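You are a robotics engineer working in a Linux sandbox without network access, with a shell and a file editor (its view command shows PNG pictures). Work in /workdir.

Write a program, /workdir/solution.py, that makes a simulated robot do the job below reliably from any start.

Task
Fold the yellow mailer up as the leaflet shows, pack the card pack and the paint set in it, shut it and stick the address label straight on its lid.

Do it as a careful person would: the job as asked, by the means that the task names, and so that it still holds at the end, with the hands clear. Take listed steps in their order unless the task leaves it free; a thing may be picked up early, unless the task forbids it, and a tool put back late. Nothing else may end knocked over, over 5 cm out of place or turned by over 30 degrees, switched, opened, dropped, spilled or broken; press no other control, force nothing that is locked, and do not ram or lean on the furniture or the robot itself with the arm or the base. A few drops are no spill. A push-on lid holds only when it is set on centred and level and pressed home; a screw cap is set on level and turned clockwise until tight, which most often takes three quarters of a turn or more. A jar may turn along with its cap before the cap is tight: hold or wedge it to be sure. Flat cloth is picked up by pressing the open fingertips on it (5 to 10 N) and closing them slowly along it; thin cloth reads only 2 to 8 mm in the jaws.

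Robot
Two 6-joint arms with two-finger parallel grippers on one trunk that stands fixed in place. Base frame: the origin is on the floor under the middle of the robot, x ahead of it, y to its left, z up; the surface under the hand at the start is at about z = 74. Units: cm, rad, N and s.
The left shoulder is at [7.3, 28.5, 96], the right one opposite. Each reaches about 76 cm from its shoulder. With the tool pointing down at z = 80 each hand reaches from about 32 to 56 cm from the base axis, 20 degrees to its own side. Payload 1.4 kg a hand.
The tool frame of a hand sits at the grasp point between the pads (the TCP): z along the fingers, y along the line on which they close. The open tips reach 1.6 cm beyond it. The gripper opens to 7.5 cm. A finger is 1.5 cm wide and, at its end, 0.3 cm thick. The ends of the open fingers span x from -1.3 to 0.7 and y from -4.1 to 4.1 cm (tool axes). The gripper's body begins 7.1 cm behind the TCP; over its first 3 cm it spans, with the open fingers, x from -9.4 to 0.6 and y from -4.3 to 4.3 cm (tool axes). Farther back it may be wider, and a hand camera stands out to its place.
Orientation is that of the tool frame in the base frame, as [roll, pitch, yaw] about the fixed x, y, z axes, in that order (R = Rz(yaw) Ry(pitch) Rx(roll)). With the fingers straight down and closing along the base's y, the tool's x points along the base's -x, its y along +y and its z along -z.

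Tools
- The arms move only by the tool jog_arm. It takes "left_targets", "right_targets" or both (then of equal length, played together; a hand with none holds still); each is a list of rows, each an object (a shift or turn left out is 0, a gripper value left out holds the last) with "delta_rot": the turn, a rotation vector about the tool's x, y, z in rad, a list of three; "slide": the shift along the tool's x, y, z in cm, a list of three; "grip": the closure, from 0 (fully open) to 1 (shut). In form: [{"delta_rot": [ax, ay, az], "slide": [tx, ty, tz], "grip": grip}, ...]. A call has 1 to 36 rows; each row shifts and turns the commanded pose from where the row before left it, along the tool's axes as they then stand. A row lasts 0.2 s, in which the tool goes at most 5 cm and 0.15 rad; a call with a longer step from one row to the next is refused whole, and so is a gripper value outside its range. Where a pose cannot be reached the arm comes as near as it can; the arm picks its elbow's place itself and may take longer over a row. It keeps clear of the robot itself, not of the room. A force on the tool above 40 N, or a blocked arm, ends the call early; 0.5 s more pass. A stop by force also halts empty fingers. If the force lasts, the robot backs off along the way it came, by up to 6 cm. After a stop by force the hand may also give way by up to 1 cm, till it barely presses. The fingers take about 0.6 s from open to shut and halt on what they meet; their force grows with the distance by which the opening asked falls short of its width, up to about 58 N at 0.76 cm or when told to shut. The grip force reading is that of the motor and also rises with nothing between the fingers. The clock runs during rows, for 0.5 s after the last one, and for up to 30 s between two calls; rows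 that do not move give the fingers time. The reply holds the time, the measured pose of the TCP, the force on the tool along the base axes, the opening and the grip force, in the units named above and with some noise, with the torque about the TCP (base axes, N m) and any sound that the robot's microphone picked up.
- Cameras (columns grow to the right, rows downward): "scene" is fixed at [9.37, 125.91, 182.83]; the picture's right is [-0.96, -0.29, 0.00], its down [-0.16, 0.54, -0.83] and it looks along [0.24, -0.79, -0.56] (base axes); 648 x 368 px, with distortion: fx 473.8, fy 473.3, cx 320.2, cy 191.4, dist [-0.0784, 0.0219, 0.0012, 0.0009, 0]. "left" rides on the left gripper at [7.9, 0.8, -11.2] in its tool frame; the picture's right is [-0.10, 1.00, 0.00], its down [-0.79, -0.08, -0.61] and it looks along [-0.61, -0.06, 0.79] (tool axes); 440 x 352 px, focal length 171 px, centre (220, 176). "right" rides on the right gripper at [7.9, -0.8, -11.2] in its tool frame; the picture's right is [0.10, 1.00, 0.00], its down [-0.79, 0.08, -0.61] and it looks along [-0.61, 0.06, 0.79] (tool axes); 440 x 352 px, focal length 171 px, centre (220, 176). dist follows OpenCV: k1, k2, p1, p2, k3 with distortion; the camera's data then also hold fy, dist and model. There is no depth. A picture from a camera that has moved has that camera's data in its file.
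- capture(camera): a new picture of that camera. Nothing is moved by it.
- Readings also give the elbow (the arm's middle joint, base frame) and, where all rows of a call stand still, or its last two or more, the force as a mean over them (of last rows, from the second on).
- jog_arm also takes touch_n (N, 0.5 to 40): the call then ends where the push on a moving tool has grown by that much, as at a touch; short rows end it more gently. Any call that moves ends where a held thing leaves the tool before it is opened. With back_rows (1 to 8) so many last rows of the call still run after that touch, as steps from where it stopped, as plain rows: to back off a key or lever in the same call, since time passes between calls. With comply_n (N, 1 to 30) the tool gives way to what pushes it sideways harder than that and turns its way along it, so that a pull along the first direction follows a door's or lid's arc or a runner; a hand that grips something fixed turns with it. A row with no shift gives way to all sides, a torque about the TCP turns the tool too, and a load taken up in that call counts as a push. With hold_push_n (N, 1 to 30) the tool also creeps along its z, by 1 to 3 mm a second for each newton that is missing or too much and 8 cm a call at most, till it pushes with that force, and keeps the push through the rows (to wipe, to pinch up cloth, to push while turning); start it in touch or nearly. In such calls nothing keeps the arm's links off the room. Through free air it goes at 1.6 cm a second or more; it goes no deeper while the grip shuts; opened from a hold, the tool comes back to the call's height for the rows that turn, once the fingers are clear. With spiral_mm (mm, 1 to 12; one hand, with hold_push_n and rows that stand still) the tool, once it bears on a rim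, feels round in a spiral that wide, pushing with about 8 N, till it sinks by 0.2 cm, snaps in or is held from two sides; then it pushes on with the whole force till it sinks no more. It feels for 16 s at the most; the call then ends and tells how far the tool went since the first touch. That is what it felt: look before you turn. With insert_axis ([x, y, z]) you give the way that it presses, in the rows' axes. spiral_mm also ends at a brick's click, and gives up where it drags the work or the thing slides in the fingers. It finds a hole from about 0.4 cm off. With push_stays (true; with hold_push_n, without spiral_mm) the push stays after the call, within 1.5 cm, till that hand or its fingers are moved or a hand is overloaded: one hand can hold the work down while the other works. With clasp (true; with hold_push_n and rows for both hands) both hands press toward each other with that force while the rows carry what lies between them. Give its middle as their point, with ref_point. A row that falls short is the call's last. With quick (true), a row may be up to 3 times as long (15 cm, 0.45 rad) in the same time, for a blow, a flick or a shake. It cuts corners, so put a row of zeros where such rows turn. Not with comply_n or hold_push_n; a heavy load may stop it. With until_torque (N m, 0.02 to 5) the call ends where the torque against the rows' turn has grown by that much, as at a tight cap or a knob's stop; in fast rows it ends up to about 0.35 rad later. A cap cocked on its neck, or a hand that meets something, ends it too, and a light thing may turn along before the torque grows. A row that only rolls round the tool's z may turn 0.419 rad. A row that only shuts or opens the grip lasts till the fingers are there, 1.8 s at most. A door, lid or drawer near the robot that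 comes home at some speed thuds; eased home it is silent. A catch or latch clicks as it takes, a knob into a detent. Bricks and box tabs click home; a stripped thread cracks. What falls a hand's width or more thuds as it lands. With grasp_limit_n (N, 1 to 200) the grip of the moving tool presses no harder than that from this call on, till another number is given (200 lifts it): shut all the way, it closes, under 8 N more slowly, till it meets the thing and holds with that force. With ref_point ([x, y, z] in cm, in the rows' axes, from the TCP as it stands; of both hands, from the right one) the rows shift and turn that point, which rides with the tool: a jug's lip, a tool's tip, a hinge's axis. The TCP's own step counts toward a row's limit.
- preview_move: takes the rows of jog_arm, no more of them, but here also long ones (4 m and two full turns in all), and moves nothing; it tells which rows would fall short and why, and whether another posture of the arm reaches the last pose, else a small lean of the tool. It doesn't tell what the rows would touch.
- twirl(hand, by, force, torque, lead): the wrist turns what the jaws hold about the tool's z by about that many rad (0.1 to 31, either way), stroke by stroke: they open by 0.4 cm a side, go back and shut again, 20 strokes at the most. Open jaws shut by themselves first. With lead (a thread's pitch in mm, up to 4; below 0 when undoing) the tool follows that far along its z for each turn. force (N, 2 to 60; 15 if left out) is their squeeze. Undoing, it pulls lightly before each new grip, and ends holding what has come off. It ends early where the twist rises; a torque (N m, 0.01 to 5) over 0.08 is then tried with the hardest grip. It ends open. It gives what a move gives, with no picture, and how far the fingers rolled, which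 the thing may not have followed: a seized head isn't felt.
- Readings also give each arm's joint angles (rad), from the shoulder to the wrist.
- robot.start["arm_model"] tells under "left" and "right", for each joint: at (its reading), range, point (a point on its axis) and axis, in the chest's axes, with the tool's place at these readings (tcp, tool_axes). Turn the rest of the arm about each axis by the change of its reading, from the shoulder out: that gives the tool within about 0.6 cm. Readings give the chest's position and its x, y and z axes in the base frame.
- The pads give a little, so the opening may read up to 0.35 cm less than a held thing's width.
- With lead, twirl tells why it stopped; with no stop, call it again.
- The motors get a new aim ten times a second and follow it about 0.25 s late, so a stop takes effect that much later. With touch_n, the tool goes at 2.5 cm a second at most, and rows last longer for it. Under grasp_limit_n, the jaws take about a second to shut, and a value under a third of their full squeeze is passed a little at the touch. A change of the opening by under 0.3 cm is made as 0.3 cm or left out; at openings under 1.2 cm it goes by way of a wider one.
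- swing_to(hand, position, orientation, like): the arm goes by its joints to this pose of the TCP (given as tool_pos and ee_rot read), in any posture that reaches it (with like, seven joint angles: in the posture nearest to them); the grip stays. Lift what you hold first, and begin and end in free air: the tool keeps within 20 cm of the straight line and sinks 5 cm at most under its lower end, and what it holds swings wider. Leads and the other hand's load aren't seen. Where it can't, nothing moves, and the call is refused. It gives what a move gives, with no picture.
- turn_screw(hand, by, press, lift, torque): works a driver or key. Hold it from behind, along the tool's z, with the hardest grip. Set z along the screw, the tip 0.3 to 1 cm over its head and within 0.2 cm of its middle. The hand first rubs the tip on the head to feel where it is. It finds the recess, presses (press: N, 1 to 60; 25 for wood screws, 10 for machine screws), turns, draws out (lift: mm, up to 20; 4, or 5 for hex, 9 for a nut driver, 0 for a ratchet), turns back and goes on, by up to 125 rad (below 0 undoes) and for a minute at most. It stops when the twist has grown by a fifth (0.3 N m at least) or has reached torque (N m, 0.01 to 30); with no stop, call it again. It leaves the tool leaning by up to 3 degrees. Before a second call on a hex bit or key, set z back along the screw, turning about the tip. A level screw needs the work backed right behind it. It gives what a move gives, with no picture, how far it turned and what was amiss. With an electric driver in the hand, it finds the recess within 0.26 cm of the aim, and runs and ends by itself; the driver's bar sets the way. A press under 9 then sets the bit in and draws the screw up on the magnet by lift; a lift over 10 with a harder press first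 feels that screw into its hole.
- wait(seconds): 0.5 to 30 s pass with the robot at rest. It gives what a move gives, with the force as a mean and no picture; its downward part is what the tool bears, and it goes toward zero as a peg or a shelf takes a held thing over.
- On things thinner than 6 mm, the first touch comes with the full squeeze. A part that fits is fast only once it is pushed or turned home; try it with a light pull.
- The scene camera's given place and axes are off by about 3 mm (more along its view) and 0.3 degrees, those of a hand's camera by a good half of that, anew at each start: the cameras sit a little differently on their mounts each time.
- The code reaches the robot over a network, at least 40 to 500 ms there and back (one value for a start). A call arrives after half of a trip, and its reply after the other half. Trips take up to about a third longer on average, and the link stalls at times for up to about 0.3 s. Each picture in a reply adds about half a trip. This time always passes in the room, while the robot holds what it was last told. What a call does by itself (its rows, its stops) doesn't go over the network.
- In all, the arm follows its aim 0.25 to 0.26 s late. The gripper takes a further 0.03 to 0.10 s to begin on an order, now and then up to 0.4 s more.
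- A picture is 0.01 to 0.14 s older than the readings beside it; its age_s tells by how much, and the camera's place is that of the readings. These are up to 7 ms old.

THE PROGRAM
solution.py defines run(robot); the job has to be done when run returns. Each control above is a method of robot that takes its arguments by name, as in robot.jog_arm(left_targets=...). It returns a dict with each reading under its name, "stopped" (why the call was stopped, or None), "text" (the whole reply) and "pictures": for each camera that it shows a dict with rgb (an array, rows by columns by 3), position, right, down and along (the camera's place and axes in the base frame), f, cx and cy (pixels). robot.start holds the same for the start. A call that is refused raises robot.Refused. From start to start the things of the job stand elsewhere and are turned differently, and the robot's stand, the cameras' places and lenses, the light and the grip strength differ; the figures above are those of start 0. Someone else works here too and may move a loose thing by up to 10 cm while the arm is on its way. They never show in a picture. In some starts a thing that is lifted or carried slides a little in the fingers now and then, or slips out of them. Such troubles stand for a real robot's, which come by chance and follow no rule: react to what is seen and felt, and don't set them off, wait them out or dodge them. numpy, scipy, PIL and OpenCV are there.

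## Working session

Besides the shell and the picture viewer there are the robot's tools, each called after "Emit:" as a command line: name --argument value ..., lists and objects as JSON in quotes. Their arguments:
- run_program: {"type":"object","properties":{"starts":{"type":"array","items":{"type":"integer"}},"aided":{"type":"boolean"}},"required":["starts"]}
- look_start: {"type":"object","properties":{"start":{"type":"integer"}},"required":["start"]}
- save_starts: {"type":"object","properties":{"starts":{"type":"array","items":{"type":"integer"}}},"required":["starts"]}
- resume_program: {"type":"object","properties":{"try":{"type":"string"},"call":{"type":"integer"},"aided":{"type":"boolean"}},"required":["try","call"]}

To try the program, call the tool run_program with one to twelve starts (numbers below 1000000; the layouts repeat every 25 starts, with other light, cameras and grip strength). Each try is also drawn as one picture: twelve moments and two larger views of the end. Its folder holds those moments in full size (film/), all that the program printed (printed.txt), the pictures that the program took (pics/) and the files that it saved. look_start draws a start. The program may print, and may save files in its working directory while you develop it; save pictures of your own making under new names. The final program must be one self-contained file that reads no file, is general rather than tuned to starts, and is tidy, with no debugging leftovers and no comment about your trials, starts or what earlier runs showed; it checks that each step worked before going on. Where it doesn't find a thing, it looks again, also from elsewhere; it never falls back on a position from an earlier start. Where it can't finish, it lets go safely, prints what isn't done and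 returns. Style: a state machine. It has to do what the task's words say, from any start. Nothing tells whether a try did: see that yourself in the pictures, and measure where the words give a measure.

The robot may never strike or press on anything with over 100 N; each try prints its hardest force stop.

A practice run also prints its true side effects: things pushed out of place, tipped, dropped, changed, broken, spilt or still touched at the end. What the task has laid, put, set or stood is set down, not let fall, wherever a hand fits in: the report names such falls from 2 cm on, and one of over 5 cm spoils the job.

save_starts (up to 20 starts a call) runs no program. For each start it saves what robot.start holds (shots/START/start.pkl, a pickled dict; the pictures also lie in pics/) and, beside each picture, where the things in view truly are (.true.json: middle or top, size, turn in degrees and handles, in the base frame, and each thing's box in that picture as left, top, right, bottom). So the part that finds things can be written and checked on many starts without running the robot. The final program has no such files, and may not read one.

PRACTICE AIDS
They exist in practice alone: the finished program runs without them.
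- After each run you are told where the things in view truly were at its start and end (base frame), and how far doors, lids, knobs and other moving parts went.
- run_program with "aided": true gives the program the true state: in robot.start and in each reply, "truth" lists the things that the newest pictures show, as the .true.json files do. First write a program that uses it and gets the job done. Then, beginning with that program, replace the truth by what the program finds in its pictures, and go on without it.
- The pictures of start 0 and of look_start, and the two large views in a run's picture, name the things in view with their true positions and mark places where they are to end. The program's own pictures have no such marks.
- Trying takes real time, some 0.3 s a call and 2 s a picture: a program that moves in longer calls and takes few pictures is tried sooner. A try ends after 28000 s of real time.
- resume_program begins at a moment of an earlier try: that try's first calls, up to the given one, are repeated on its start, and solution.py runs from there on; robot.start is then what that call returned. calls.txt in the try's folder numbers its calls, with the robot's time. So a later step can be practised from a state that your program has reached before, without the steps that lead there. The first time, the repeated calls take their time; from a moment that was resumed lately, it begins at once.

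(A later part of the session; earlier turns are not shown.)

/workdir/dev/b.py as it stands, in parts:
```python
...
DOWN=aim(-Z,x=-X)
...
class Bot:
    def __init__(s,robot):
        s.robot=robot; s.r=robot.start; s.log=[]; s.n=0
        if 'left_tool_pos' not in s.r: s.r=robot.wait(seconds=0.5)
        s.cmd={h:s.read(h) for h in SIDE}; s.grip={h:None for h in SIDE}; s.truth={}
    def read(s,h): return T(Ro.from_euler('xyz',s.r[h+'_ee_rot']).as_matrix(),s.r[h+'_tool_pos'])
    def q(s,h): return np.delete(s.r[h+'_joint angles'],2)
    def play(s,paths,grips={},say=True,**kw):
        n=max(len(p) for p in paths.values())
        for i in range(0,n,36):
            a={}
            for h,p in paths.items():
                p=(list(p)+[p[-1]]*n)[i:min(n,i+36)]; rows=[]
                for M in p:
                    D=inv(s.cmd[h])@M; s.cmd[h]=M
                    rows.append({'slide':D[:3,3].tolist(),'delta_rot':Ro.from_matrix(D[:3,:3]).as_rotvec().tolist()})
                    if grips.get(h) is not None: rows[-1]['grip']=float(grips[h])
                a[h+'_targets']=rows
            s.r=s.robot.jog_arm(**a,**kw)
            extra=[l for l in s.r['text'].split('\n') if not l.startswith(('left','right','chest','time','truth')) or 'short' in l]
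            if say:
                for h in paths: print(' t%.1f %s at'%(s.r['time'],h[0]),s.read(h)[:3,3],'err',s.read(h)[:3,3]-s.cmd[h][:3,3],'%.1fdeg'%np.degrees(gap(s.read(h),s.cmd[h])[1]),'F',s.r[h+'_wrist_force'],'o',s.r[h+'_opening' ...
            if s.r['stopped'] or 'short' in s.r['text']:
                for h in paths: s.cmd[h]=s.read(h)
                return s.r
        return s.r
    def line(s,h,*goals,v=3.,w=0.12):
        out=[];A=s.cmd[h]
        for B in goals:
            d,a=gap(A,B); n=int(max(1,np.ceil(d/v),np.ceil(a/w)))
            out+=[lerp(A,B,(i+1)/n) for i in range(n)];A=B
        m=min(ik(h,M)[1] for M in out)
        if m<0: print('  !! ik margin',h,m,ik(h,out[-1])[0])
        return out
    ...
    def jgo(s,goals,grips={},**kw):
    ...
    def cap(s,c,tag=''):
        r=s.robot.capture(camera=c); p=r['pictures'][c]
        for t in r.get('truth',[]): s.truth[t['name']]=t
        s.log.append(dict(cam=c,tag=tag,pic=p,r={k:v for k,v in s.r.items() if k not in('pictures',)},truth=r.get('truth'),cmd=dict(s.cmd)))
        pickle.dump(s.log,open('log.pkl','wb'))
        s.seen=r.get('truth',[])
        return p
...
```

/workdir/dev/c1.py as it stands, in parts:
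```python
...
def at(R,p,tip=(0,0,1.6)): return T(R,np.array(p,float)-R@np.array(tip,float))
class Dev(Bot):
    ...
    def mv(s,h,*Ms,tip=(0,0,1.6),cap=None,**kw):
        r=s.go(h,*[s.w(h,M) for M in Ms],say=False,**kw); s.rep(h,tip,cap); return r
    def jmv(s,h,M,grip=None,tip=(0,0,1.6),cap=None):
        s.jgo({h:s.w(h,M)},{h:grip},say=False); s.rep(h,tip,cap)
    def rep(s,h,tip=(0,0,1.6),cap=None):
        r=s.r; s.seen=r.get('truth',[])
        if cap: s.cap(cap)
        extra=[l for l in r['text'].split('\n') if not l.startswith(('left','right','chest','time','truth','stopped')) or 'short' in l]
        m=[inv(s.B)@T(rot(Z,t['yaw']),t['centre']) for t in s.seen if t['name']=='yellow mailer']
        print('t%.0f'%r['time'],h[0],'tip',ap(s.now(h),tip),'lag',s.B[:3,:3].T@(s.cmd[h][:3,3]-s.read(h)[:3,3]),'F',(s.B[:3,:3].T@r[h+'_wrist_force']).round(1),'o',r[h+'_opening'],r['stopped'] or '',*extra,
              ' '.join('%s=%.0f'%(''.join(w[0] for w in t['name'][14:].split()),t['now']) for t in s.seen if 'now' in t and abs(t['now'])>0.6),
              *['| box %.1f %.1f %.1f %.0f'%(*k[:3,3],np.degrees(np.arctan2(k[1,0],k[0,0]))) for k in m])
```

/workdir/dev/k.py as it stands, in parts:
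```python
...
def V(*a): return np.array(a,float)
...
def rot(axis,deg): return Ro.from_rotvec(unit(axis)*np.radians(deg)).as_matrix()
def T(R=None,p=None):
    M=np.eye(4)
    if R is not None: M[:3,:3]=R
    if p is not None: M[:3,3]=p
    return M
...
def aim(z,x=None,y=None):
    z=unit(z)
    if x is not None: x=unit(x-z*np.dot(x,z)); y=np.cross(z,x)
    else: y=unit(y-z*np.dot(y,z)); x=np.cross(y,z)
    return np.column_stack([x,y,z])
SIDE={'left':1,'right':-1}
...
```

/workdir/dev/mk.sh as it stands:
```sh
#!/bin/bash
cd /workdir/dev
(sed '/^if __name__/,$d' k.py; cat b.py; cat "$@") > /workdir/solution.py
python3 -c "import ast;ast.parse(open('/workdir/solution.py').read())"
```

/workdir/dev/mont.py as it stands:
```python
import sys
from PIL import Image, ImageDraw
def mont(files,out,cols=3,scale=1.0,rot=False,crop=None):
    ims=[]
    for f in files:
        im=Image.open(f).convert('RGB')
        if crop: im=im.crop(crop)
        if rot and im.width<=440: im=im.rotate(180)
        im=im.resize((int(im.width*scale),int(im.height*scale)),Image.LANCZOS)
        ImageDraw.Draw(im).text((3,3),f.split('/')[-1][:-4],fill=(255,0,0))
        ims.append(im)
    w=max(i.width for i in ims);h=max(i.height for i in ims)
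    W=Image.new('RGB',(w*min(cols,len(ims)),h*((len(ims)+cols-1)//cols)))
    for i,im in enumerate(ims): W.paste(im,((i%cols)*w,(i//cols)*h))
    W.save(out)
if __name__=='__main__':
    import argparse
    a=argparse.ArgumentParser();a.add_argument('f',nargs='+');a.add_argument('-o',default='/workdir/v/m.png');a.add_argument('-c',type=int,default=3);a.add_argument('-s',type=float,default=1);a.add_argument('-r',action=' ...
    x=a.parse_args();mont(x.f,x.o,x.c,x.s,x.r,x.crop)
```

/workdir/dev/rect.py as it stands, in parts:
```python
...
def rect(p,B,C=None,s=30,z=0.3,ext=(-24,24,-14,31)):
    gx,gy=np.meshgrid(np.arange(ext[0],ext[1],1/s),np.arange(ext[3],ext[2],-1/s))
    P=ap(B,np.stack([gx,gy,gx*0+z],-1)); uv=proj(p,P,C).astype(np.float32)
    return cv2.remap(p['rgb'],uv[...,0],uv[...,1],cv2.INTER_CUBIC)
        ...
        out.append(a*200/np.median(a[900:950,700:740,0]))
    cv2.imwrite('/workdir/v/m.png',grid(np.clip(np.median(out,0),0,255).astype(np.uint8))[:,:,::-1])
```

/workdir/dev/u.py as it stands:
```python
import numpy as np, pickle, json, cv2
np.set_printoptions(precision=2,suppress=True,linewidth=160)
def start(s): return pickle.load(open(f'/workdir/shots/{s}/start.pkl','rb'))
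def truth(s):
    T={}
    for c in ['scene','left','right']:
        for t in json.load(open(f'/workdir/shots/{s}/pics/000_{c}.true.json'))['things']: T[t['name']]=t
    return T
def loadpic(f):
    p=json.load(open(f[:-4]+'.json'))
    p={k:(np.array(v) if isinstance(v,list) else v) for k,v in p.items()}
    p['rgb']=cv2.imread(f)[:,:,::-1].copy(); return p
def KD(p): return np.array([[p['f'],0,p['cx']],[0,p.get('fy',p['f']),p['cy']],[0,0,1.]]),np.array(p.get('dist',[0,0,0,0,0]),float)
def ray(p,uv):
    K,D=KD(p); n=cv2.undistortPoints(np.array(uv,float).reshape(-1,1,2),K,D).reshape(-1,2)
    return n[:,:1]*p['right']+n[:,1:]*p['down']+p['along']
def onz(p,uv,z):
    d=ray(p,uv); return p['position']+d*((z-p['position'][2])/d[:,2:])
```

```bash
cd /workdir && ls runs/007_start1/pics/*.png | tr '\n' ' '; python3 dev/mont.py $(ls runs/007_start1/pics/*_right.png | sed -n 2,5p) -r -s 2.2 -c 2 -o v/a.png
```

```text
runs/007_start1/pics/000_left.png runs/007_start1/pics/000_right.png runs/007_start1/pics/000_scene.png runs/007_start1/pics/010_right.png runs/007_start1/pics/018_right.png runs/007_start1/pics/021_right.png runs/007_start1/pics/023_right.png runs/007_start1/pics/025_right.png runs/007_start1/pics/027_right.png runs/007_start1/pics/030_right.png runs/007_start1/pics/031_scene.png 
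```

View /workdir/v/a.png

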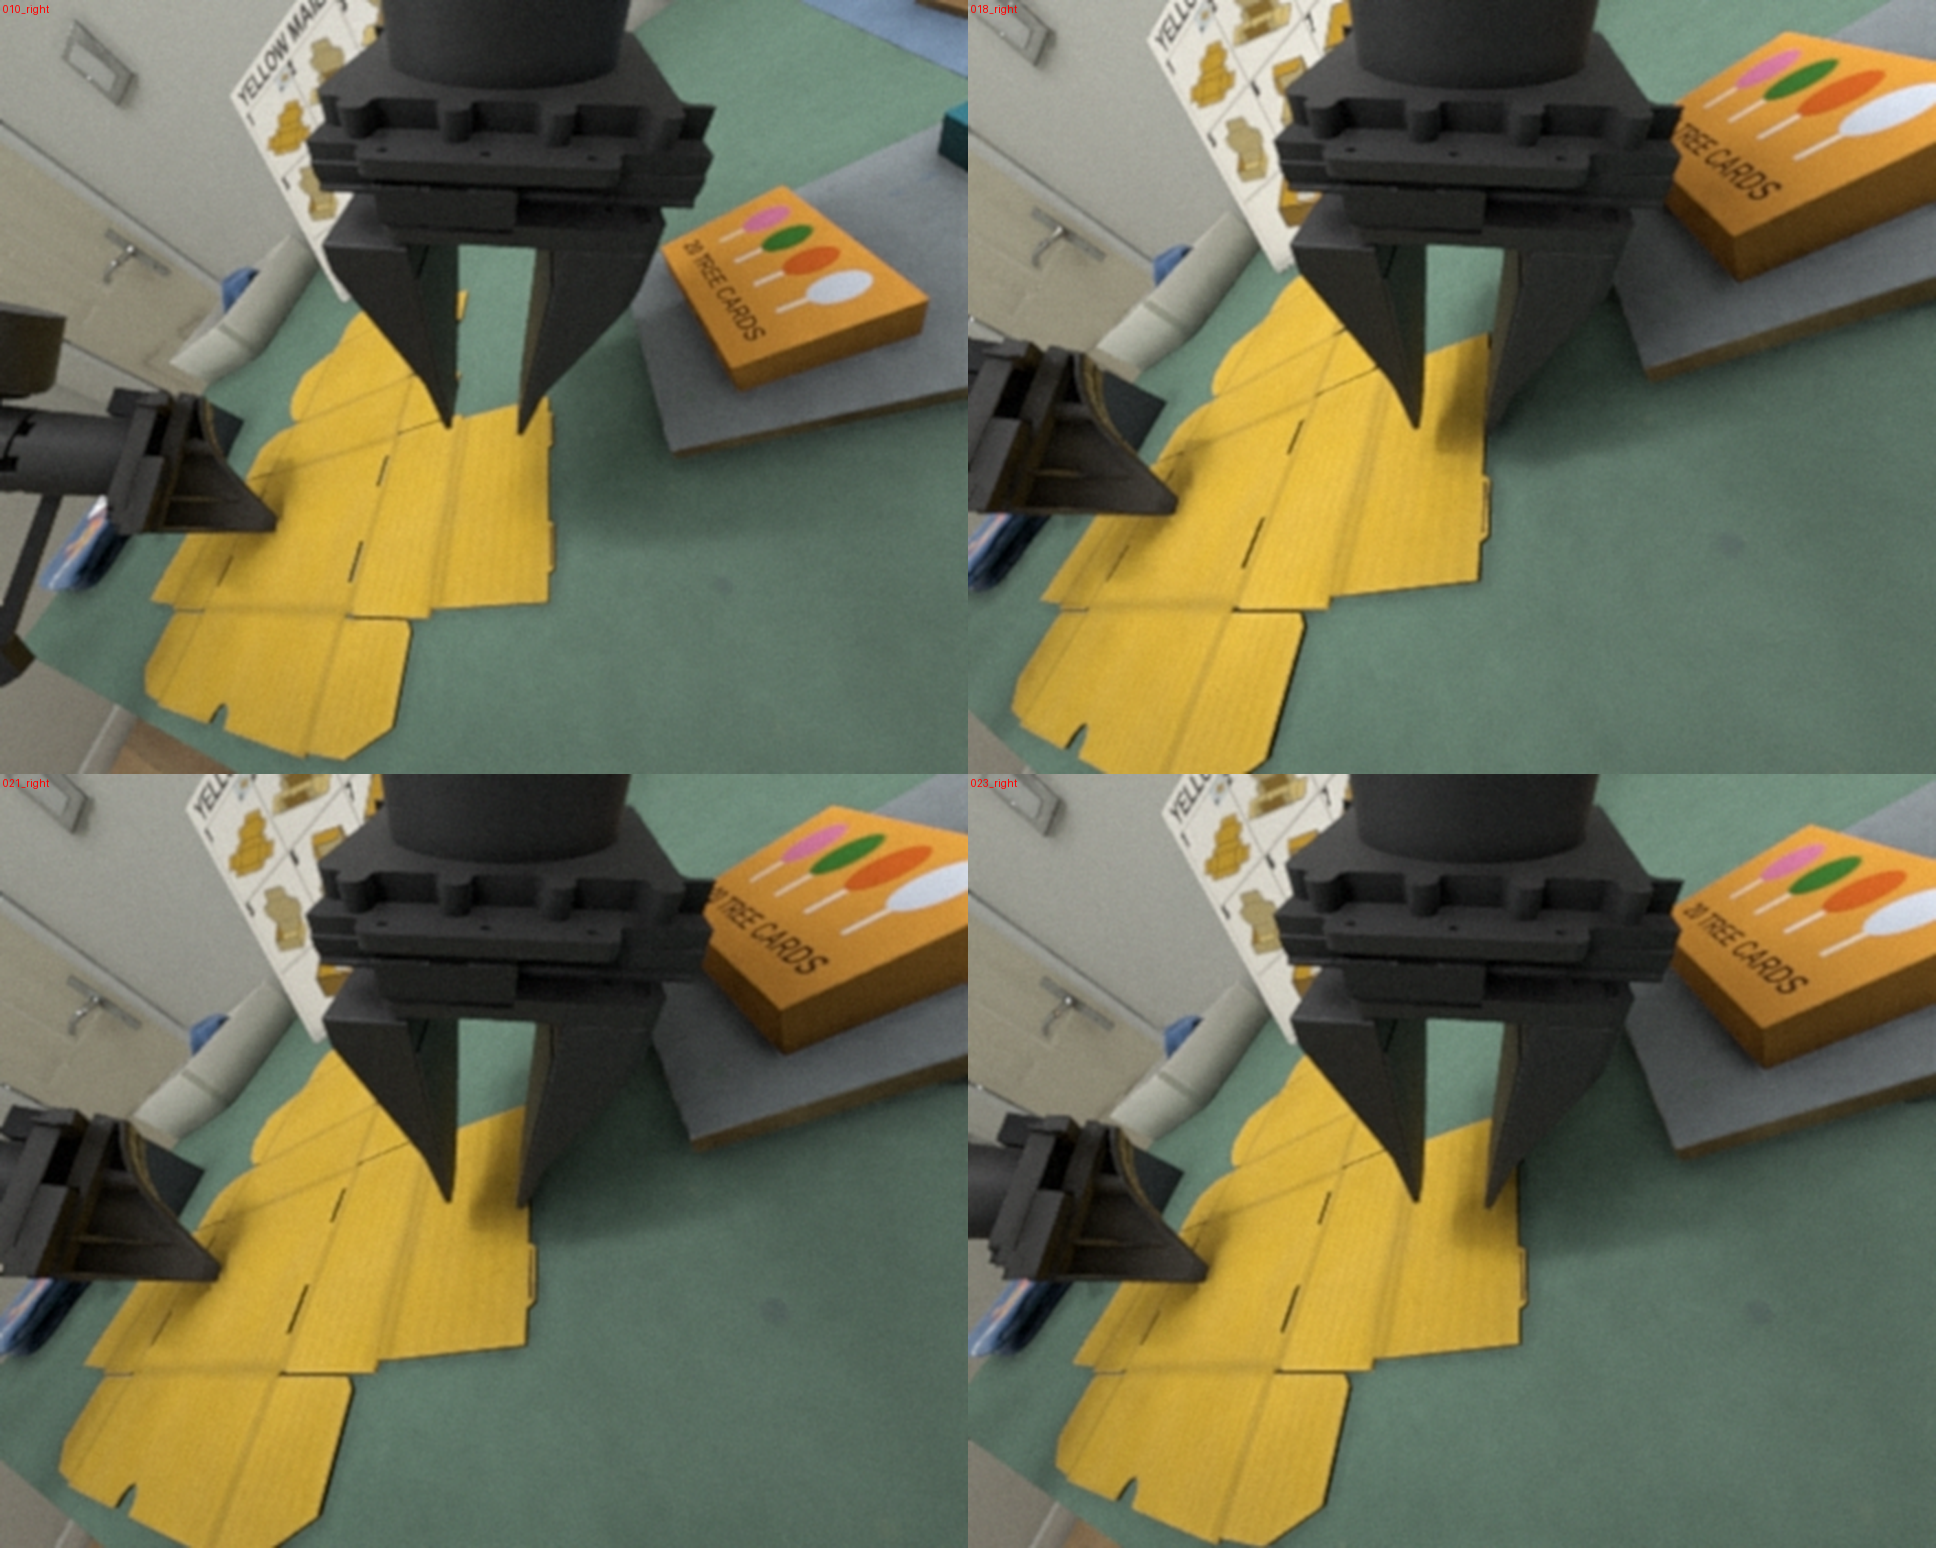

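```bash
cd /workdir/dev && python3 - <<'E'
s=open('b.py').read()
s=s.replace("""    def __init__(s,robot):
        s.robot=robot; s.r=robot.start; s.log=[]; s.n=0
        if 'left_tool_pos' not in s.r: s.r=robot.wait(seconds=0.5)
        s.cmd={h:s.read(h) for h in SIDE}; s.grip={h:None for h in SIDE}; s.truth={}
""","""    def __init__(s,robot,res=None):
        s.robot=robot; s.r=robot.start; s.log=[]; s.n=0; s.truth={}; s.states={}
        if res:
            st=pickle.load(open('/workdir/runs/%s/states.pkl'%res[0],'rb')); s.n=res[1]; s.cmd,s.r=st[s.n]; s.states={k:v for k,v in st.items() if k<=s.n}
        else: s.cmd={h:s.read(h) for h in SIDE}
    def tick(s):
        s.n+=1; s.states[s.n]=(dict(s.cmd),{k:v for k,v in s.r.items() if k!='pictures'}); pickle.dump(s.states,open('states.pkl','wb'))
    def wait(s,t): s.r=s.robot.wait(seconds=t); s.tick()
""")
s=s.replace("""                for h in paths: s.cmd[h]=s.read(h)
                return s.r
""","""                for h in paths: s.cmd[h]=s.read(h)
                s.tick(); return s.r
            s.tick()
""")
s=s.replace("p=r['pictures'][c]\n","p=r['pictures'][c]; s.tick()\n")
open('b.py','w').write(s)
s=open('c1.py').read()
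s=s.replace("print('t%.0f'%r['time'],","print('#%d'%s.n,")
open('c1.py','w').write(s)
E
cat > e3.py <<'E'
def run(robot):
    b=Dev(robot)
    RL=aim([0.2,0.1,-1],x=V(-.3,-1,0))
    b.jgo({'right':T(DOWN,[32,-30,97])},say=False)
    b.jmv('left',at(RL,[-3,0,5]),grip=1)
    b.mv('left',at(RL,[-3,0,-1.6]),v=1)
    a=np.radians(55); R=aim([-np.cos(a),0,-np.sin(a)],x=-Y); g=2.5
    tip=V(0,-g/2,1.6)
    b.jmv('right',at(R,[23.5,0,5],tip),grip=1-g/7.5,tip=tip)
    for p in [[23.2,0,-0.4],[21,0,-0.4],[20.3,0,-0.4],[19.8,0,-0.4]]: b.mv('right',at(R,p,tip),tip=tip,v=1)
    b.cap('right')
    for t in [5,10,20,30,45]:
        p=V(9.3,0,0)+10.5*V(np.cos(np.radians(t)),0,np.sin(np.radians(t)))
        b.mv('right',at(R,p,tip),tip=tip,v=.7,cap='right')
    b.cap('scene')
E
./mk.sh c1.py e3.py
```

```text
(no output)
```

Emit:
run_program --starts '[1]' --aided true

```text
start 1: the program ran to its end; ended at 19 s after 20 calls; force stops 0; side effects: parcel is still touched; picture: runs/008_start1/film.png
truly, at the start (base frame, cm): yellow mailer middle [36.7, 1.4, 74.1], turned -88.0 degrees; card pack middle [44.5, -31.8, 76.0], turned -172.0 degrees; yellow mailer inside top [37.1, 1.4, 74.3], turned -88.0 degrees; paint set middle [45.1, -41.8, 76.0], turned -179.0 degrees; address label middle [42.7, 30.3, 81.5], turned -73.0 degrees; yellow mailer left front ear middle [27.6, 12.8, 74.1], turned to -0.0 degrees (shut 90.0, open 0.0); yellow mailer left outer wall middle [36.4, 13.8, 74.1], turned to -0.0 degrees (shut 90.0, open 0.0); yellow mailer left wall top middle [36.3, 17.2, 74.1], turned to 0.0 degrees (shut 90.0, open 0.0); yellow mailer front wall middle [27.8, 1.2, 74.1], turned to 0.0 degrees (shut 90.0, open 0.0); yellow mailer left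 inner wall middle [36.2, 20.5, 74.1], turned to 0.0 degrees (shut 90.0, open 0.0); yellow mailer left back ear middle [45.2, 13.3, 74.1], turned to 0.0 degrees (shut 90.0, open 0.0); yellow mailer back wall middle [45.7, 1.7, 74.1], turned to -0.0 degrees (shut 90.0, open 0.0); yellow mailer right inner wall middle [37.2, -17.7, 74.1], turned to 0.0 degrees (shut 90.0, open 0.0); yellow mailer right wall top middle [37.1, -14.3, 74.1], turned to 0.0 degrees (shut 90.0, open 0.0); yellow mailer right front ear middle [28.2, -10.4, 74.1], turned to -0.0 degrees (shut 90.0, open 0.0); yellow mailer right outer wall middle [37.1, -11.0, 74.1], turned to -0.0 degrees (shut 90.0, open 0.0)
truly, at the end (base frame, cm): yellow mailer middle [36.7, 1.4, 74.1], turned -88.0 degrees; card pack middle [44.5, -31.8, 76.0], turned -172.0 degrees; yellow mailer inside top [37.1, 1.4, 74.3], turned -88.0 degrees; paint set middle [45.1, -41.8, 76.0], turned -179.0 degrees; address label middle [42.7, 30.3, 81.5], turned -73.0 degrees; yellow mailer right inner wall middle [37.2, -17.7, 74.3], turned to 0.5 degrees (shut 90.0, open 0.0); yellow mailer right wall top middle [37.1, -14.3, 74.2], turned to 0.6 degrees (shut 90.0, open 0.0); yellow mailer left outer wall middle [36.4, 13.8, 74.1], turned to 0.0 degrees (shut 90.0, open 0.0); yellow mailer back wall middle [45.7, 1.7, 74.1], turned to 0.0 degrees (shut 90.0, open 0.0); yellow mailer front wall middle [27.8, 1.2, 74.1], turned to 0.0 degrees (shut 90.0, open 0.0); yellow mailer right outer wall middle [37.1, -11.0, 74.2], turned to 0.3 degrees (shut 90.0, open 0.0); yellow mailer left back ear middle [45.2, 13.3, 74.1], turned to 0.0 degrees (shut 90.0, open 0.0); yellow mailer left front ear middle [27.6, 12.8, 74.2],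 turned to 0.0 degrees (shut 90.0, open 0.0); yellow mailer left wall top middle [36.3, 17.2, 74.2], turned to -0.0 degrees (shut 90.0, open 0.0); yellow mailer right front ear middle [28.2, -10.4, 74.2], turned to 0.0 degrees (shut 90.0, open 0.0); yellow mailer right back ear middle [45.8, -9.9, 74.2], turned to 0.0 degrees (shut 90.0, open 0.0)
truly, parts that move: yellow mailer left front ear turns from 90 (shut) to 0 (open) degrees: -0 at the start, -0 to -0 on the way, 0 at the end; yellow mailer left outer wall turns from 90 (shut) to 0 (open) degrees: -0 at the start, -0 to -0 on the way, 0 at the end; yellow mailer left wall top turns from 90 (shut) to 0 (open) degrees: 0 at the start, 0 to 0 on the way, -0 at the end; yellow mailer front wall turns from 90 (shut) to 0 (open) degrees: 0 at the start, 0 to 0 on the way, 0 at the end; yellow mailer left inner wall turns from 90 (shut) to 0 (open) degrees: 0 at the start, 0 to 0 on the way, -0 at the end; yellow mailer left back ear turns from 90 (shut) to 0 (open) degrees: 0 at the start, 0 to 0 on the way, 0 at the end; yellow mailer back wall turns from 90 (shut) to 0 (open) degrees: -0 at the start, -0 to -0 on the way, 0 at the end; yellow mailer right inner wall turns from 90 (shut) to 0 (open) degrees: 0 at the start, 0 to 0.5 on the way, 0.5 at the end
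#2 l tip [-3.13  0.25  5.48] lag [ 0.13 -0.23 -0.46] F [0.3 0.3 1.1] o 0.0   | box 0.0 0.0 0.1 0
#3 l tip [-2.98  0.36  0.57] lag [ 0.   -0.35 -2.16] F [-3.3 -1.4 10.4] o 0.0   | box 0.0 0.0 0.1 0
#4 r tip [23.56  0.27  5.5 ] lag [-0.04 -0.27 -0.51] F [0.2 0.4 0.9] o 2.46   | box 0.0 0.0 0.1 0
#5 r tip [23.43  0.45  0.  ] lag [-0.22 -0.43 -0.4 ] F [0.8 0.6 3.7] o 2.45   | box 0.0 0.0 0.1 0
#6 r tip [22.41  0.67  0.02] lag [-1.37 -0.67 -0.41] F [6.6 1.5 5.2] o 2.48   | box 0.0 0.0 0.1 0
#7 r tip [21.56  0.79  0.02] lag [-1.22 -0.76 -0.41] F [4.  2.6 5. ] o 2.46   | box 0.0 0.0 0.1 0
#8 r tip [21.45  0.8   0.02] lag [-1.63 -0.78 -0.4 ] F [8.7 1.2 5.4] o 2.48   | box 0.0 0.0 0.1 0
#11 r tip [21.49  0.52  0.11] lag [-1.63 -0.5   0.83] F [ 5.7  3.4 -0.6] o 2.51   | box 0.0 0.0 0.1 0
#13 r tip [19.95  0.08  1.24] lag [-0.27 -0.07  0.59] F [ 0.5  1.7 -0.8] o 2.46   | box 0.0 0.0 0.1 0
#15 r tip [19.51 -0.26  3.03] lag [-0.31  0.25  0.57] F [ 0.   0.  -1.7] o 2.46   | box 0.0 0.0 0.1 0
#17 r tip [18.84 -0.26  4.62] lag [-0.42  0.25  0.64] F [ 0.2 -0.1 -0.6] o 2.46   | box 0.0 0.0 0.1 0
#19 r tip [17.09 -0.27  6.74] lag [-0.34  0.26  0.69] F [-0.   2.2 -2.3] o 2.46   | box 0.0 0.0 0.1 0
```

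```bash
cd /workdir && python3 dev/mont.py $(ls runs/008_start1/pics/*_right.png | sed -n 2,5p) -r -s 6 --crop 160 90 280 190 -c 2 -o v/a.png
cd dev; cat > e3.py <<'E'
def run(robot):
    b=Dev(robot,('008_start1',4))
    g=2.5; tip=V(0,-g/2,1.6)
    for deg,zz,push in [(80,-0.4,20.2),(80,-0.4,20.2),(35,-0.4,20.2)]:
        print('angle',deg)
        a=np.radians(deg); R=aim([-np.cos(a),0,-np.sin(a)],x=-Y)
        b.mv('right',at(R,[23.5,0,4],tip),tip=tip)
        b.mv('right',at(R,[23.0,0,zz],tip),at(R,[push,0,zz],tip),tip=tip,v=1,cap='right')
        b.mv('right',*[at(R,V(9.3,0,0)+(push-9.3)*V(np.cos(np.radians(t)),0,np.sin(np.radians(t))),tip) for t in [7,14,21]],tip=tip,v=1.5,cap='right')
        b.mv('right',at(R,[24,0,4],tip),tip=tip)
E
./mk.sh c1.py e3.py
```

```text
(no output)
```

View /workdir/v/a.png

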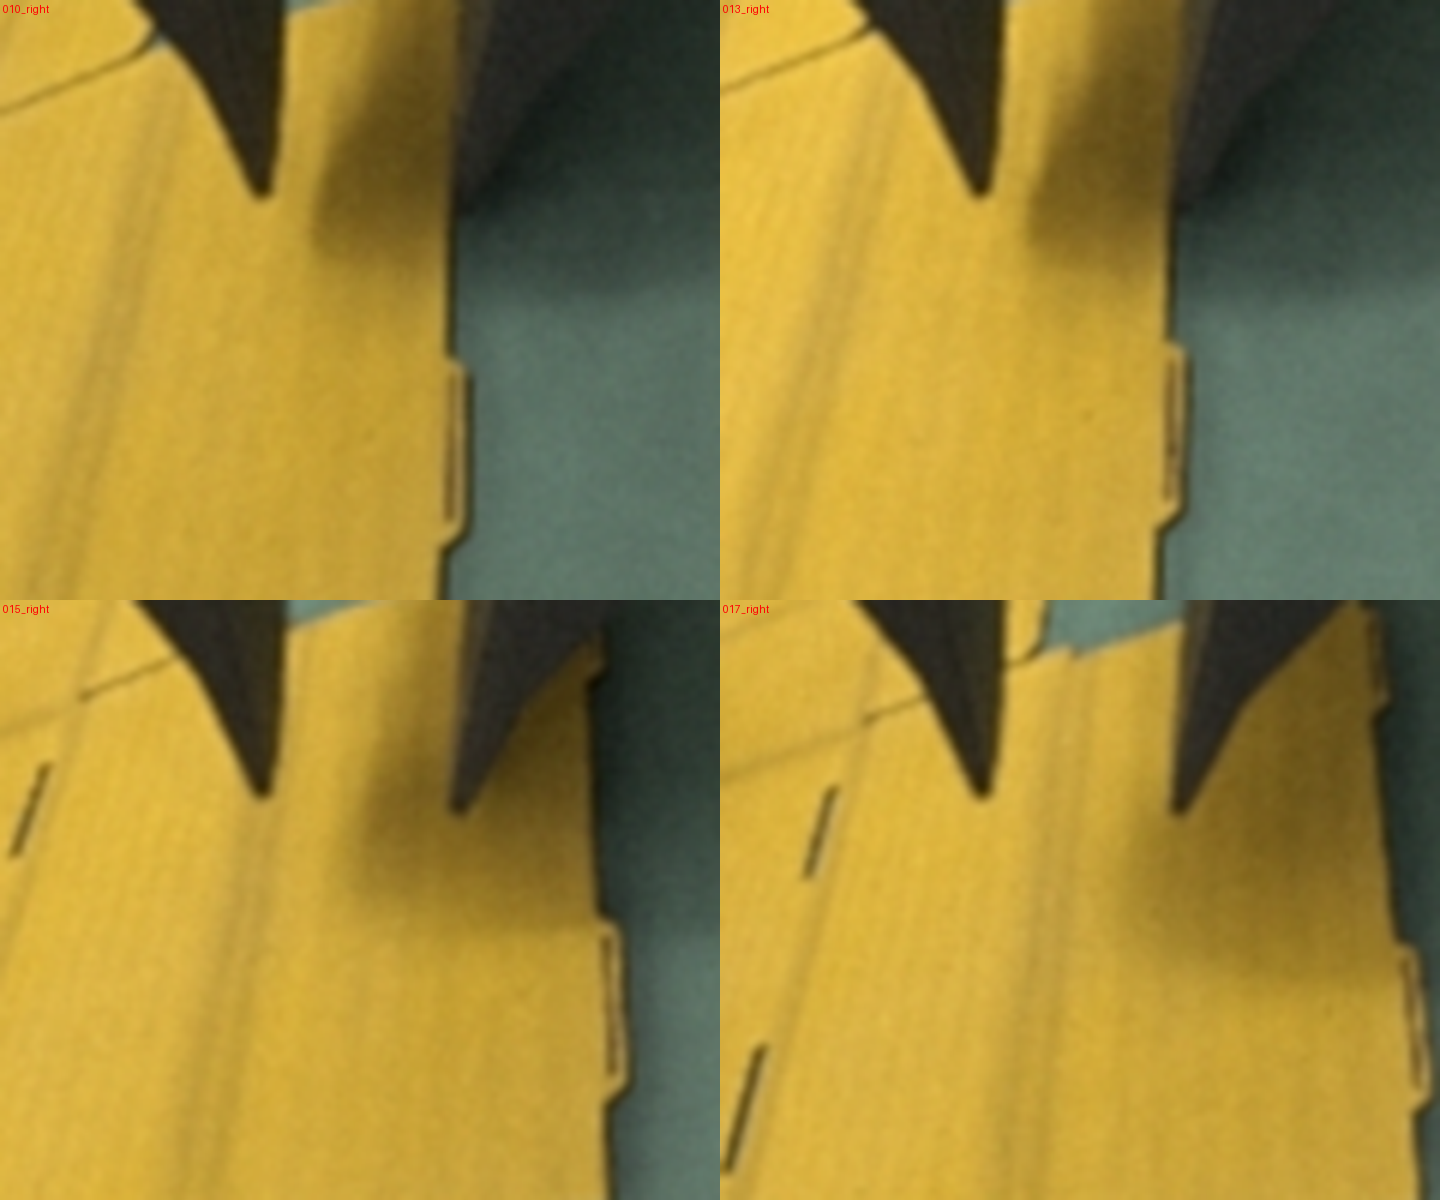

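Emit:
resume_program --try "008_start1" --call 4 --aided true

```text
start 1: the program ran to its end; ended at 26 s after 18 calls; force stops 0; side effects: parcel is still touched; picture: runs/009_start1/film.png
truly, at the start (base frame, cm): yellow mailer middle [36.7, 1.4, 74.1], turned -88.0 degrees; card pack middle [44.5, -31.8, 76.0], turned -172.0 degrees; yellow mailer inside top [37.1, 1.4, 74.3], turned -88.0 degrees; paint set middle [45.1, -41.8, 76.0], turned -179.0 degrees; address label middle [42.7, 30.3, 81.5], turned -73.0 degrees; yellow mailer left front ear middle [27.6, 12.8, 74.1], turned to -0.0 degrees (shut 90.0, open 0.0); yellow mailer left outer wall middle [36.4, 13.8, 74.1], turned to -0.0 degrees (shut 90.0, open 0.0); yellow mailer left wall top middle [36.3, 17.2, 74.1], turned to 0.0 degrees (shut 90.0, open 0.0); yellow mailer front wall middle [27.8, 1.2, 74.1], turned to 0.0 degrees (shut 90.0, open 0.0); yellow mailer left inner wall middle [36.2, 20.5, 74.1], turned to 0.0 degrees (shut 90.0, open 0.0); yellow mailer left back ear middle [45.2, 13.3, 74.1], turned to 0.0 degrees (shut 90.0, open 0.0); yellow mailer back wall middle [45.7, 1.7, 74.1], turned to -0.0 degrees (shut 90.0, open 0.0); yellow mailer right inner wall middle [37.2, -17.7, 74.1], turned to 0.0 degrees (shut 90.0, open 0.0); yellow mailer right wall top middle [37.1, -14.3, 74.1], turned to 0.0 degrees (shut 90.0, open 0.0); yellow mailer right front ear middle [28.2, -10.4, 74.1], turned to -0.0 degrees (shut 90.0, open 0.0); yellow mailer right outer wall middle [37.1, -11.0, 74.1], turned to -0.0 degrees (shut 90.0, open 0.0)
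truly, at the end (base frame, cm): yellow mailer middle [36.7, 1.5, 74.1], turned -88.0 degrees; card pack middle [45.0, -31.1, 76.0], turned -173.0 degrees; yellow mailer inside top [37.1, 1.5, 74.3], turned -88.0 degrees; paint set middle [45.1, -41.8, 76.0], turned -179.0 degrees; address label middle [42.7, 30.3, 81.5], turned -73.0 degrees; yellow mailer right inner wall middle [37.2, -17.7, 74.2], turned to 0.1 degrees (shut 90.0, open 0.0); yellow mailer left outer wall middle [36.4, 13.9, 74.2], turned to 0.0 degrees (shut 90.0, open 0.0); yellow mailer back wall middle [45.7, 1.7, 74.1], turned to 0.0 degrees (shut 90.0, open 0.0); yellow mailer front wall middle [27.8, 1.2, 74.2], turned to 0.1 degrees (shut 90.0, open 0.0); yellow mailer right wall top middle [37.1, -14.3, 74.2], turned to -0.1 degrees (shut 90.0, open 0.0); yellow mailer left back ear middle [45.2, 13.3, 74.1], turned to 0.0 degrees (shut 90.0, open 0.0); yellow mailer left front ear middle [27.6, 12.8, 74.2], turned to 0.0 degrees (shut 90.0, open 0.0); yellow mailer left wall top middle [36.3, 17.2, 74.2], turned to -0.0 degrees (shut 90.0, open 0.0); yellow mailer right outer wall middle [37.0, -10.9, 74.2], turned to 0.0 degrees (shut 90.0, open 0.0); yellow mailer left inner wall middle [36.2, 20.6, 74.2], turned to -0.0 degrees (shut 90.0, open 0.0); small goods board middle [44.8, -36.8, 74.5], turned -176.0 degrees
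truly, parts that move: yellow mailer left front ear turns from 90 (shut) to 0 (open) degrees: -0 at the start, -0 to -0 on the way, 0 at the end; yellow mailer left outer wall turns from 90 (shut) to 0 (open) degrees: -0 at the start, -0 to -0 on the way, 0 at the end; yellow mailer left wall top turns from 90 (shut) to 0 (open) degrees: 0 at the start, 0 to 0 on the way, -0 at the end; yellow mailer front wall turns from 90 (shut) to 0 (open) degrees: 0 at the start, 0 to 0.1 on the way, 0.1 at the end; yellow mailer left inner wall turns from 90 (shut) to 0 (open) degrees: 0 at the start, 0 to 0 on the way, -0 at the end; yellow mailer left back ear turns from 90 (shut) to 0 (open) degrees: 0 at the start, 0 to 0 on the way, 0 at the end; yellow mailer back wall turns from 90 (shut) to 0 (open) degrees: -0 at the start, -0 to -0 on the way, 0 at the end; yellow mailer right inner wall turns from 90 (shut) to 0 (open) degrees: 0 at the start, 0 to 6.8 on the way, 0.1 at the end
angle 80
#5 r tip [23.54 -0.1   3.91] lag [-0.05  0.1   0.1 ] F [ 1.9 -1.2 -0.7] o 2.46   | box 0.0 0.0 0.1 0
#7 r tip [21.58  0.09 -0.18] lag [-1.32 -0.09 -0.17] F [ 4.4 -2.3  2.5] o 2.49   | box 0.0 0.0 0.1 0
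#9 r tip [21.1   0.05  3.2 ] lag [-1.54 -0.05  0.78] F [ 4.3  0.7 -1.4] o 2.49  riw=7 rwt=7 row=8 | box 0.0 0.0 0.1 0
#10 r tip [24.1  -0.03  3.76] lag [-0.09  0.02  0.25] F [-0.5  3.  -0.3] o 2.46   | box 0.0 0.0 0.1 0
angle 80
#11 r tip [23.84 -0.08  3.73] lag [-0.34  0.07  0.29] F [ 0.   1.6 -0.5] o 2.46   | box 0.0 0.0 0.1 0
#13 r tip [21.59  0.12 -0.14] lag [-1.33 -0.11 -0.21] F [ 4.1 -2.8  2.7] o 2.49   | box 0.0 0.0 0.1 0
#15 r tip [20.02 -0.23  3.42] lag [-0.5   0.22  0.52] F [0.4 0.7 0.1] o 2.46   | box 0.0 0.0 0.1 0
#16 r tip [24.11  0.32  3.73] lag [-0.11 -0.33  0.28] F [ 0.3  1.4 -0.3] o 2.46   | box 0.0 0.0 0.1 0
angle 35
#17 r tip [23.52  0.04  4.09] lag [ 0.01 -0.04 -0.1 ] F [-1.5 -1.3 -0.2] o 2.46   | box 0.0 0.0 0.1 0
#19 r tip [20.42  0.53  0.45] lag [-0.28 -0.52 -0.84] F [3.1 1.8 2. ] o 2.44   | box -0.1 0.0 0.1 0
#21 r tip [19.44  0.19  3.77] lag [ 0.   -0.18  0.15] F [ 0.4  2.2 -1.7] o 2.46   | box -0.1 0.0 0.1 0
#22 r tip [23.77  0.16  4.46] lag [ 0.21 -0.15 -0.46] F [-2.4 -3.3  1.1] o 2.46   | box -0.1 0.0 0.1 0
```

```bash
cd /workdir/dev; head -12 ../runs/009_start1/calls.txt; cat > e3.py <<'E'
def run(robot):
    b=Dev(robot,('009_start1',9))
    g=2.5; tip=V(0,-g/2,1.6)
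    a=np.radians(70); R=aim([-np.cos(a),0,-np.sin(a)],x=-Y)
    b.mv('right',at(R,[18.5,0,4],tip),tip=tip,v=1,cap='right')
    b.mv('right',at(R,[16.5,0,4],tip),tip=tip,v=1,cap='right')
    b.mv('right',at(R,[16.5,0,4],tip),grip=0.,tip=tip,v=1,cap='right')
    tip=V(0,-3.75,1.6)
    for p in [[17,0,4],[15,0,4],[13,0,4],[22,0,4]]:
        b.mv('right',at(R,p,tip),tip=tip,v=1,cap='right')
    b.wait(5); b.rep('right')
E
./mk.sh c1.py e3.py
```

```text
1 1.0 s jog_arm
2 2.6 s jog_arm
3 4.7 s jog_arm
4 6.5 s jog_arm
5 8.0 s jog_arm
6 10.2 s jog_arm
7 10.3 s capture
8 11.8 s jog_arm
9 12.0 s capture
10 13.1 s jog_arm
11 13.9 s jog_arm
12 16.2 s jog_arm
```

Emit:
resume_program --try "009_start1" --call 9 --aided true

```text
start 1: the program ran to its end; ended at 29 s after 15 calls; force stops 0; side effects: parcel is still touched; picture: runs/010_start1/film.png
truly, at the start (base frame, cm): yellow mailer middle [36.7, 1.4, 74.1], turned -88.0 degrees; card pack middle [44.5, -31.8, 76.0], turned -172.0 degrees; yellow mailer inside top [37.1, 1.4, 74.3], turned -88.0 degrees; paint set middle [45.1, -41.8, 76.0], turned -179.0 degrees; address label middle [42.7, 30.3, 81.5], turned -73.0 degrees; yellow mailer left front ear middle [27.6, 12.8, 74.1], turned to -0.0 degrees (shut 90.0, open 0.0); yellow mailer left outer wall middle [36.4, 13.8, 74.1], turned to -0.0 degrees (shut 90.0, open 0.0); yellow mailer left wall top middle [36.3, 17.2, 74.1], turned to 0.0 degrees (shut 90.0, open 0.0); yellow mailer front wall middle [27.8, 1.2, 74.1], turned to 0.0 degrees (shut 90.0, open 0.0); yellow mailer left inner wall middle [36.2, 20.5, 74.1], turned to 0.0 degrees (shut 90.0, open 0.0); yellow mailer left back ear middle [45.2, 13.3, 74.1], turned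 to 0.0 degrees (shut 90.0, open 0.0); yellow mailer back wall middle [45.7, 1.7, 74.1], turned to -0.0 degrees (shut 90.0, open 0.0); yellow mailer right inner wall middle [37.2, -17.7, 74.1], turned to 0.0 degrees (shut 90.0, open 0.0); yellow mailer right wall top middle [37.1, -14.3, 74.1], turned to 0.0 degrees (shut 90.0, open 0.0); yellow mailer right front ear middle [28.2, -10.4, 74.1], turned to -0.0 degrees (shut 90.0, open 0.0); yellow mailer right outer wall middle [37.1, -11.0, 74.1], turned to -0.0 degrees (shut 90.0, open 0.0)
truly, at the end (base frame, cm): yellow mailer middle [36.7, 1.4, 74.1], turned -88.0 degrees; card pack middle [44.5, -31.8, 76.0], turned -172.0 degrees; yellow mailer inside top [37.1, 1.4, 74.3], turned -88.0 degrees; paint set middle [45.1, -41.8, 76.0], turned -179.0 degrees; address label middle [42.7, 30.3, 81.5], turned -73.0 degrees; yellow mailer right inner wall middle [37.2, -17.7, 74.2], turned to -0.3 degrees (shut 90.0, open 0.0); yellow mailer right wall top middle [37.1, -14.4, 74.2], turned to -0.4 degrees (shut 90.0, open 0.0); yellow mailer right outer wall middle [37.1, -11.0, 74.2], turned to 0.8 degrees (shut 90.0, open 0.0); yellow mailer left outer wall middle [36.4, 13.8, 74.1], turned to 0.0 degrees (shut 90.0, open 0.0); yellow mailer back wall middle [45.7, 1.7, 74.1], turned to 0.0 degrees (shut 90.0, open 0.0); yellow mailer front wall middle [27.8, 1.2, 74.1], turned to 0.0 degrees (shut 90.0, open 0.0); yellow mailer left back ear middle [45.2, 13.3, 74.1], turned to 0.0 degrees (shut 90.0, open 0.0); yellow mailer left front ear middle [27.6, 12.8, 74.2], turned to 0.0 degrees (shut 90.0, open 0.0); yellow mailer left wall top middle [36.3, 17.2, 74.2], turned to -0.0 degrees (shut 90.0, open 0.0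); yellow mailer right back ear middle [45.9, -9.9, 74.2], turned to 0.0 degrees (shut 90.0, open 0.0); yellow mailer right front ear middle [28.2, -10.4, 74.2], turned to 0.0 degrees (shut 90.0, open 0.0)
truly, parts that move: yellow mailer left front ear turns from 90 (shut) to 0 (open) degrees: -0 at the start, -0 to -0 on the way, 0 at the end; yellow mailer left outer wall turns from 90 (shut) to 0 (open) degrees: -0 at the start, -0 to -0 on the way, 0 at the end; yellow mailer left wall top turns from 90 (shut) to 0 (open) degrees: 0 at the start, 0 to 0 on the way, -0 at the end; yellow mailer front wall turns from 90 (shut) to 0 (open) degrees: 0 at the start, 0 to 0 on the way, 0 at the end; yellow mailer left inner wall turns from 90 (shut) to 0 (open) degrees: 0 at the start, 0 to 0 on the way, -0 at the end; yellow mailer left back ear turns from 90 (shut) to 0 (open) degrees: 0 at the start, 0 to 0 on the way, 0 at the end; yellow mailer back wall turns from 90 (shut) to 0 (open) degrees: -0 at the start, -0 to -0 on the way, 0 at the end; yellow mailer right inner wall turns from 90 (shut) to 0 (open) degrees: 0 at the start, -0.3 to 8.6 on the way, -0.3 at the end
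#11 r tip [20.94  0.09  3.37] lag [-2.25 -0.1   0.73] F [4.5 2.6 0.4] o 2.51  riw=9 rwt=9 row=7 | box 0.0 0.0 0.1 0
#13 r tip [17.04 -0.22  3.77] lag [-0.51  0.21  0.25] F [ 1.1 -0.2 -0.5] o 2.46  row=1 | box 0.0 0.0 0.1 0
#15 r tip [16.81 -0.13  3.88] lag [-0.3   0.12  0.13] F [ 0.5 -0.2  0.4] o 7.5  row=1 | box 0.0 0.0 0.1 0
#17 r tip [17.22 -0.11  3.65] lag [-0.22  0.11  0.36] F [ 0.3 -0.2 -1.5] o 7.5  row=1 | box 0.0 0.0 0.1 0
#19 r tip [15.13  0.04  4.18] lag [-0.15 -0.03 -0.2 ] F [ 1.3 -1.6 -0.5] o 7.5  row=1 | box 0.0 0.0 0.1 0
#21 r tip [13.23  0.01  4.3 ] lag [-0.26 -0.   -0.31] F [ 0.6 -1.9  0.6] o 7.5  row=1 | box 0.0 0.0 0.1 0
#23 r tip [21.95  0.06  3.7 ] lag [ 0.06 -0.07  0.31] F [-1.   2.6 -1.8] o 7.5  row=1 | box 0.0 0.0 0.1 0
#24 r tip [18.43  0.06  4.96] lag [ 0.05 -0.06  0.32] F [ 0.   1.2 -0.4] o 7.5  row=1 | box 0.0 0.0 0.1 0
```

```bash
cd /workdir/dev; cat > tab.py <<'E'
from rect import *
ims=[]
for s in [1,18,22,23,0,12]:
    p=start(s)['pictures']['scene']; B=T(rot(Z,-90),[0,0,74]); ext=(-60,70,0,90)
    im=rect(p,B,s=7,z=0,ext=ext)
    for x in range(0,90,10): cv2.line(im,(0,(90-x)*7),(1000,(90-x)*7),(255,255,255)); cv2.putText(im,str(x),(0,(90-x)*7),0,.4,(255,0,0))
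    for y in range(-60,70,10): cv2.line(im,((y+60)*7,0),((y+60)*7,1000),(255,255,255)); cv2.putText(im,str(-y),((y+60)*7,12),0,.4,(255,0,0))
    ims.append(im)
cv2.imwrite('/workdir/v/m.png',np.vstack([np.hstack(ims[i:i+2]) for i in (0,2,4)])[:,:,::-1])
E
python3 tab.py
```

```text
(no output)
```

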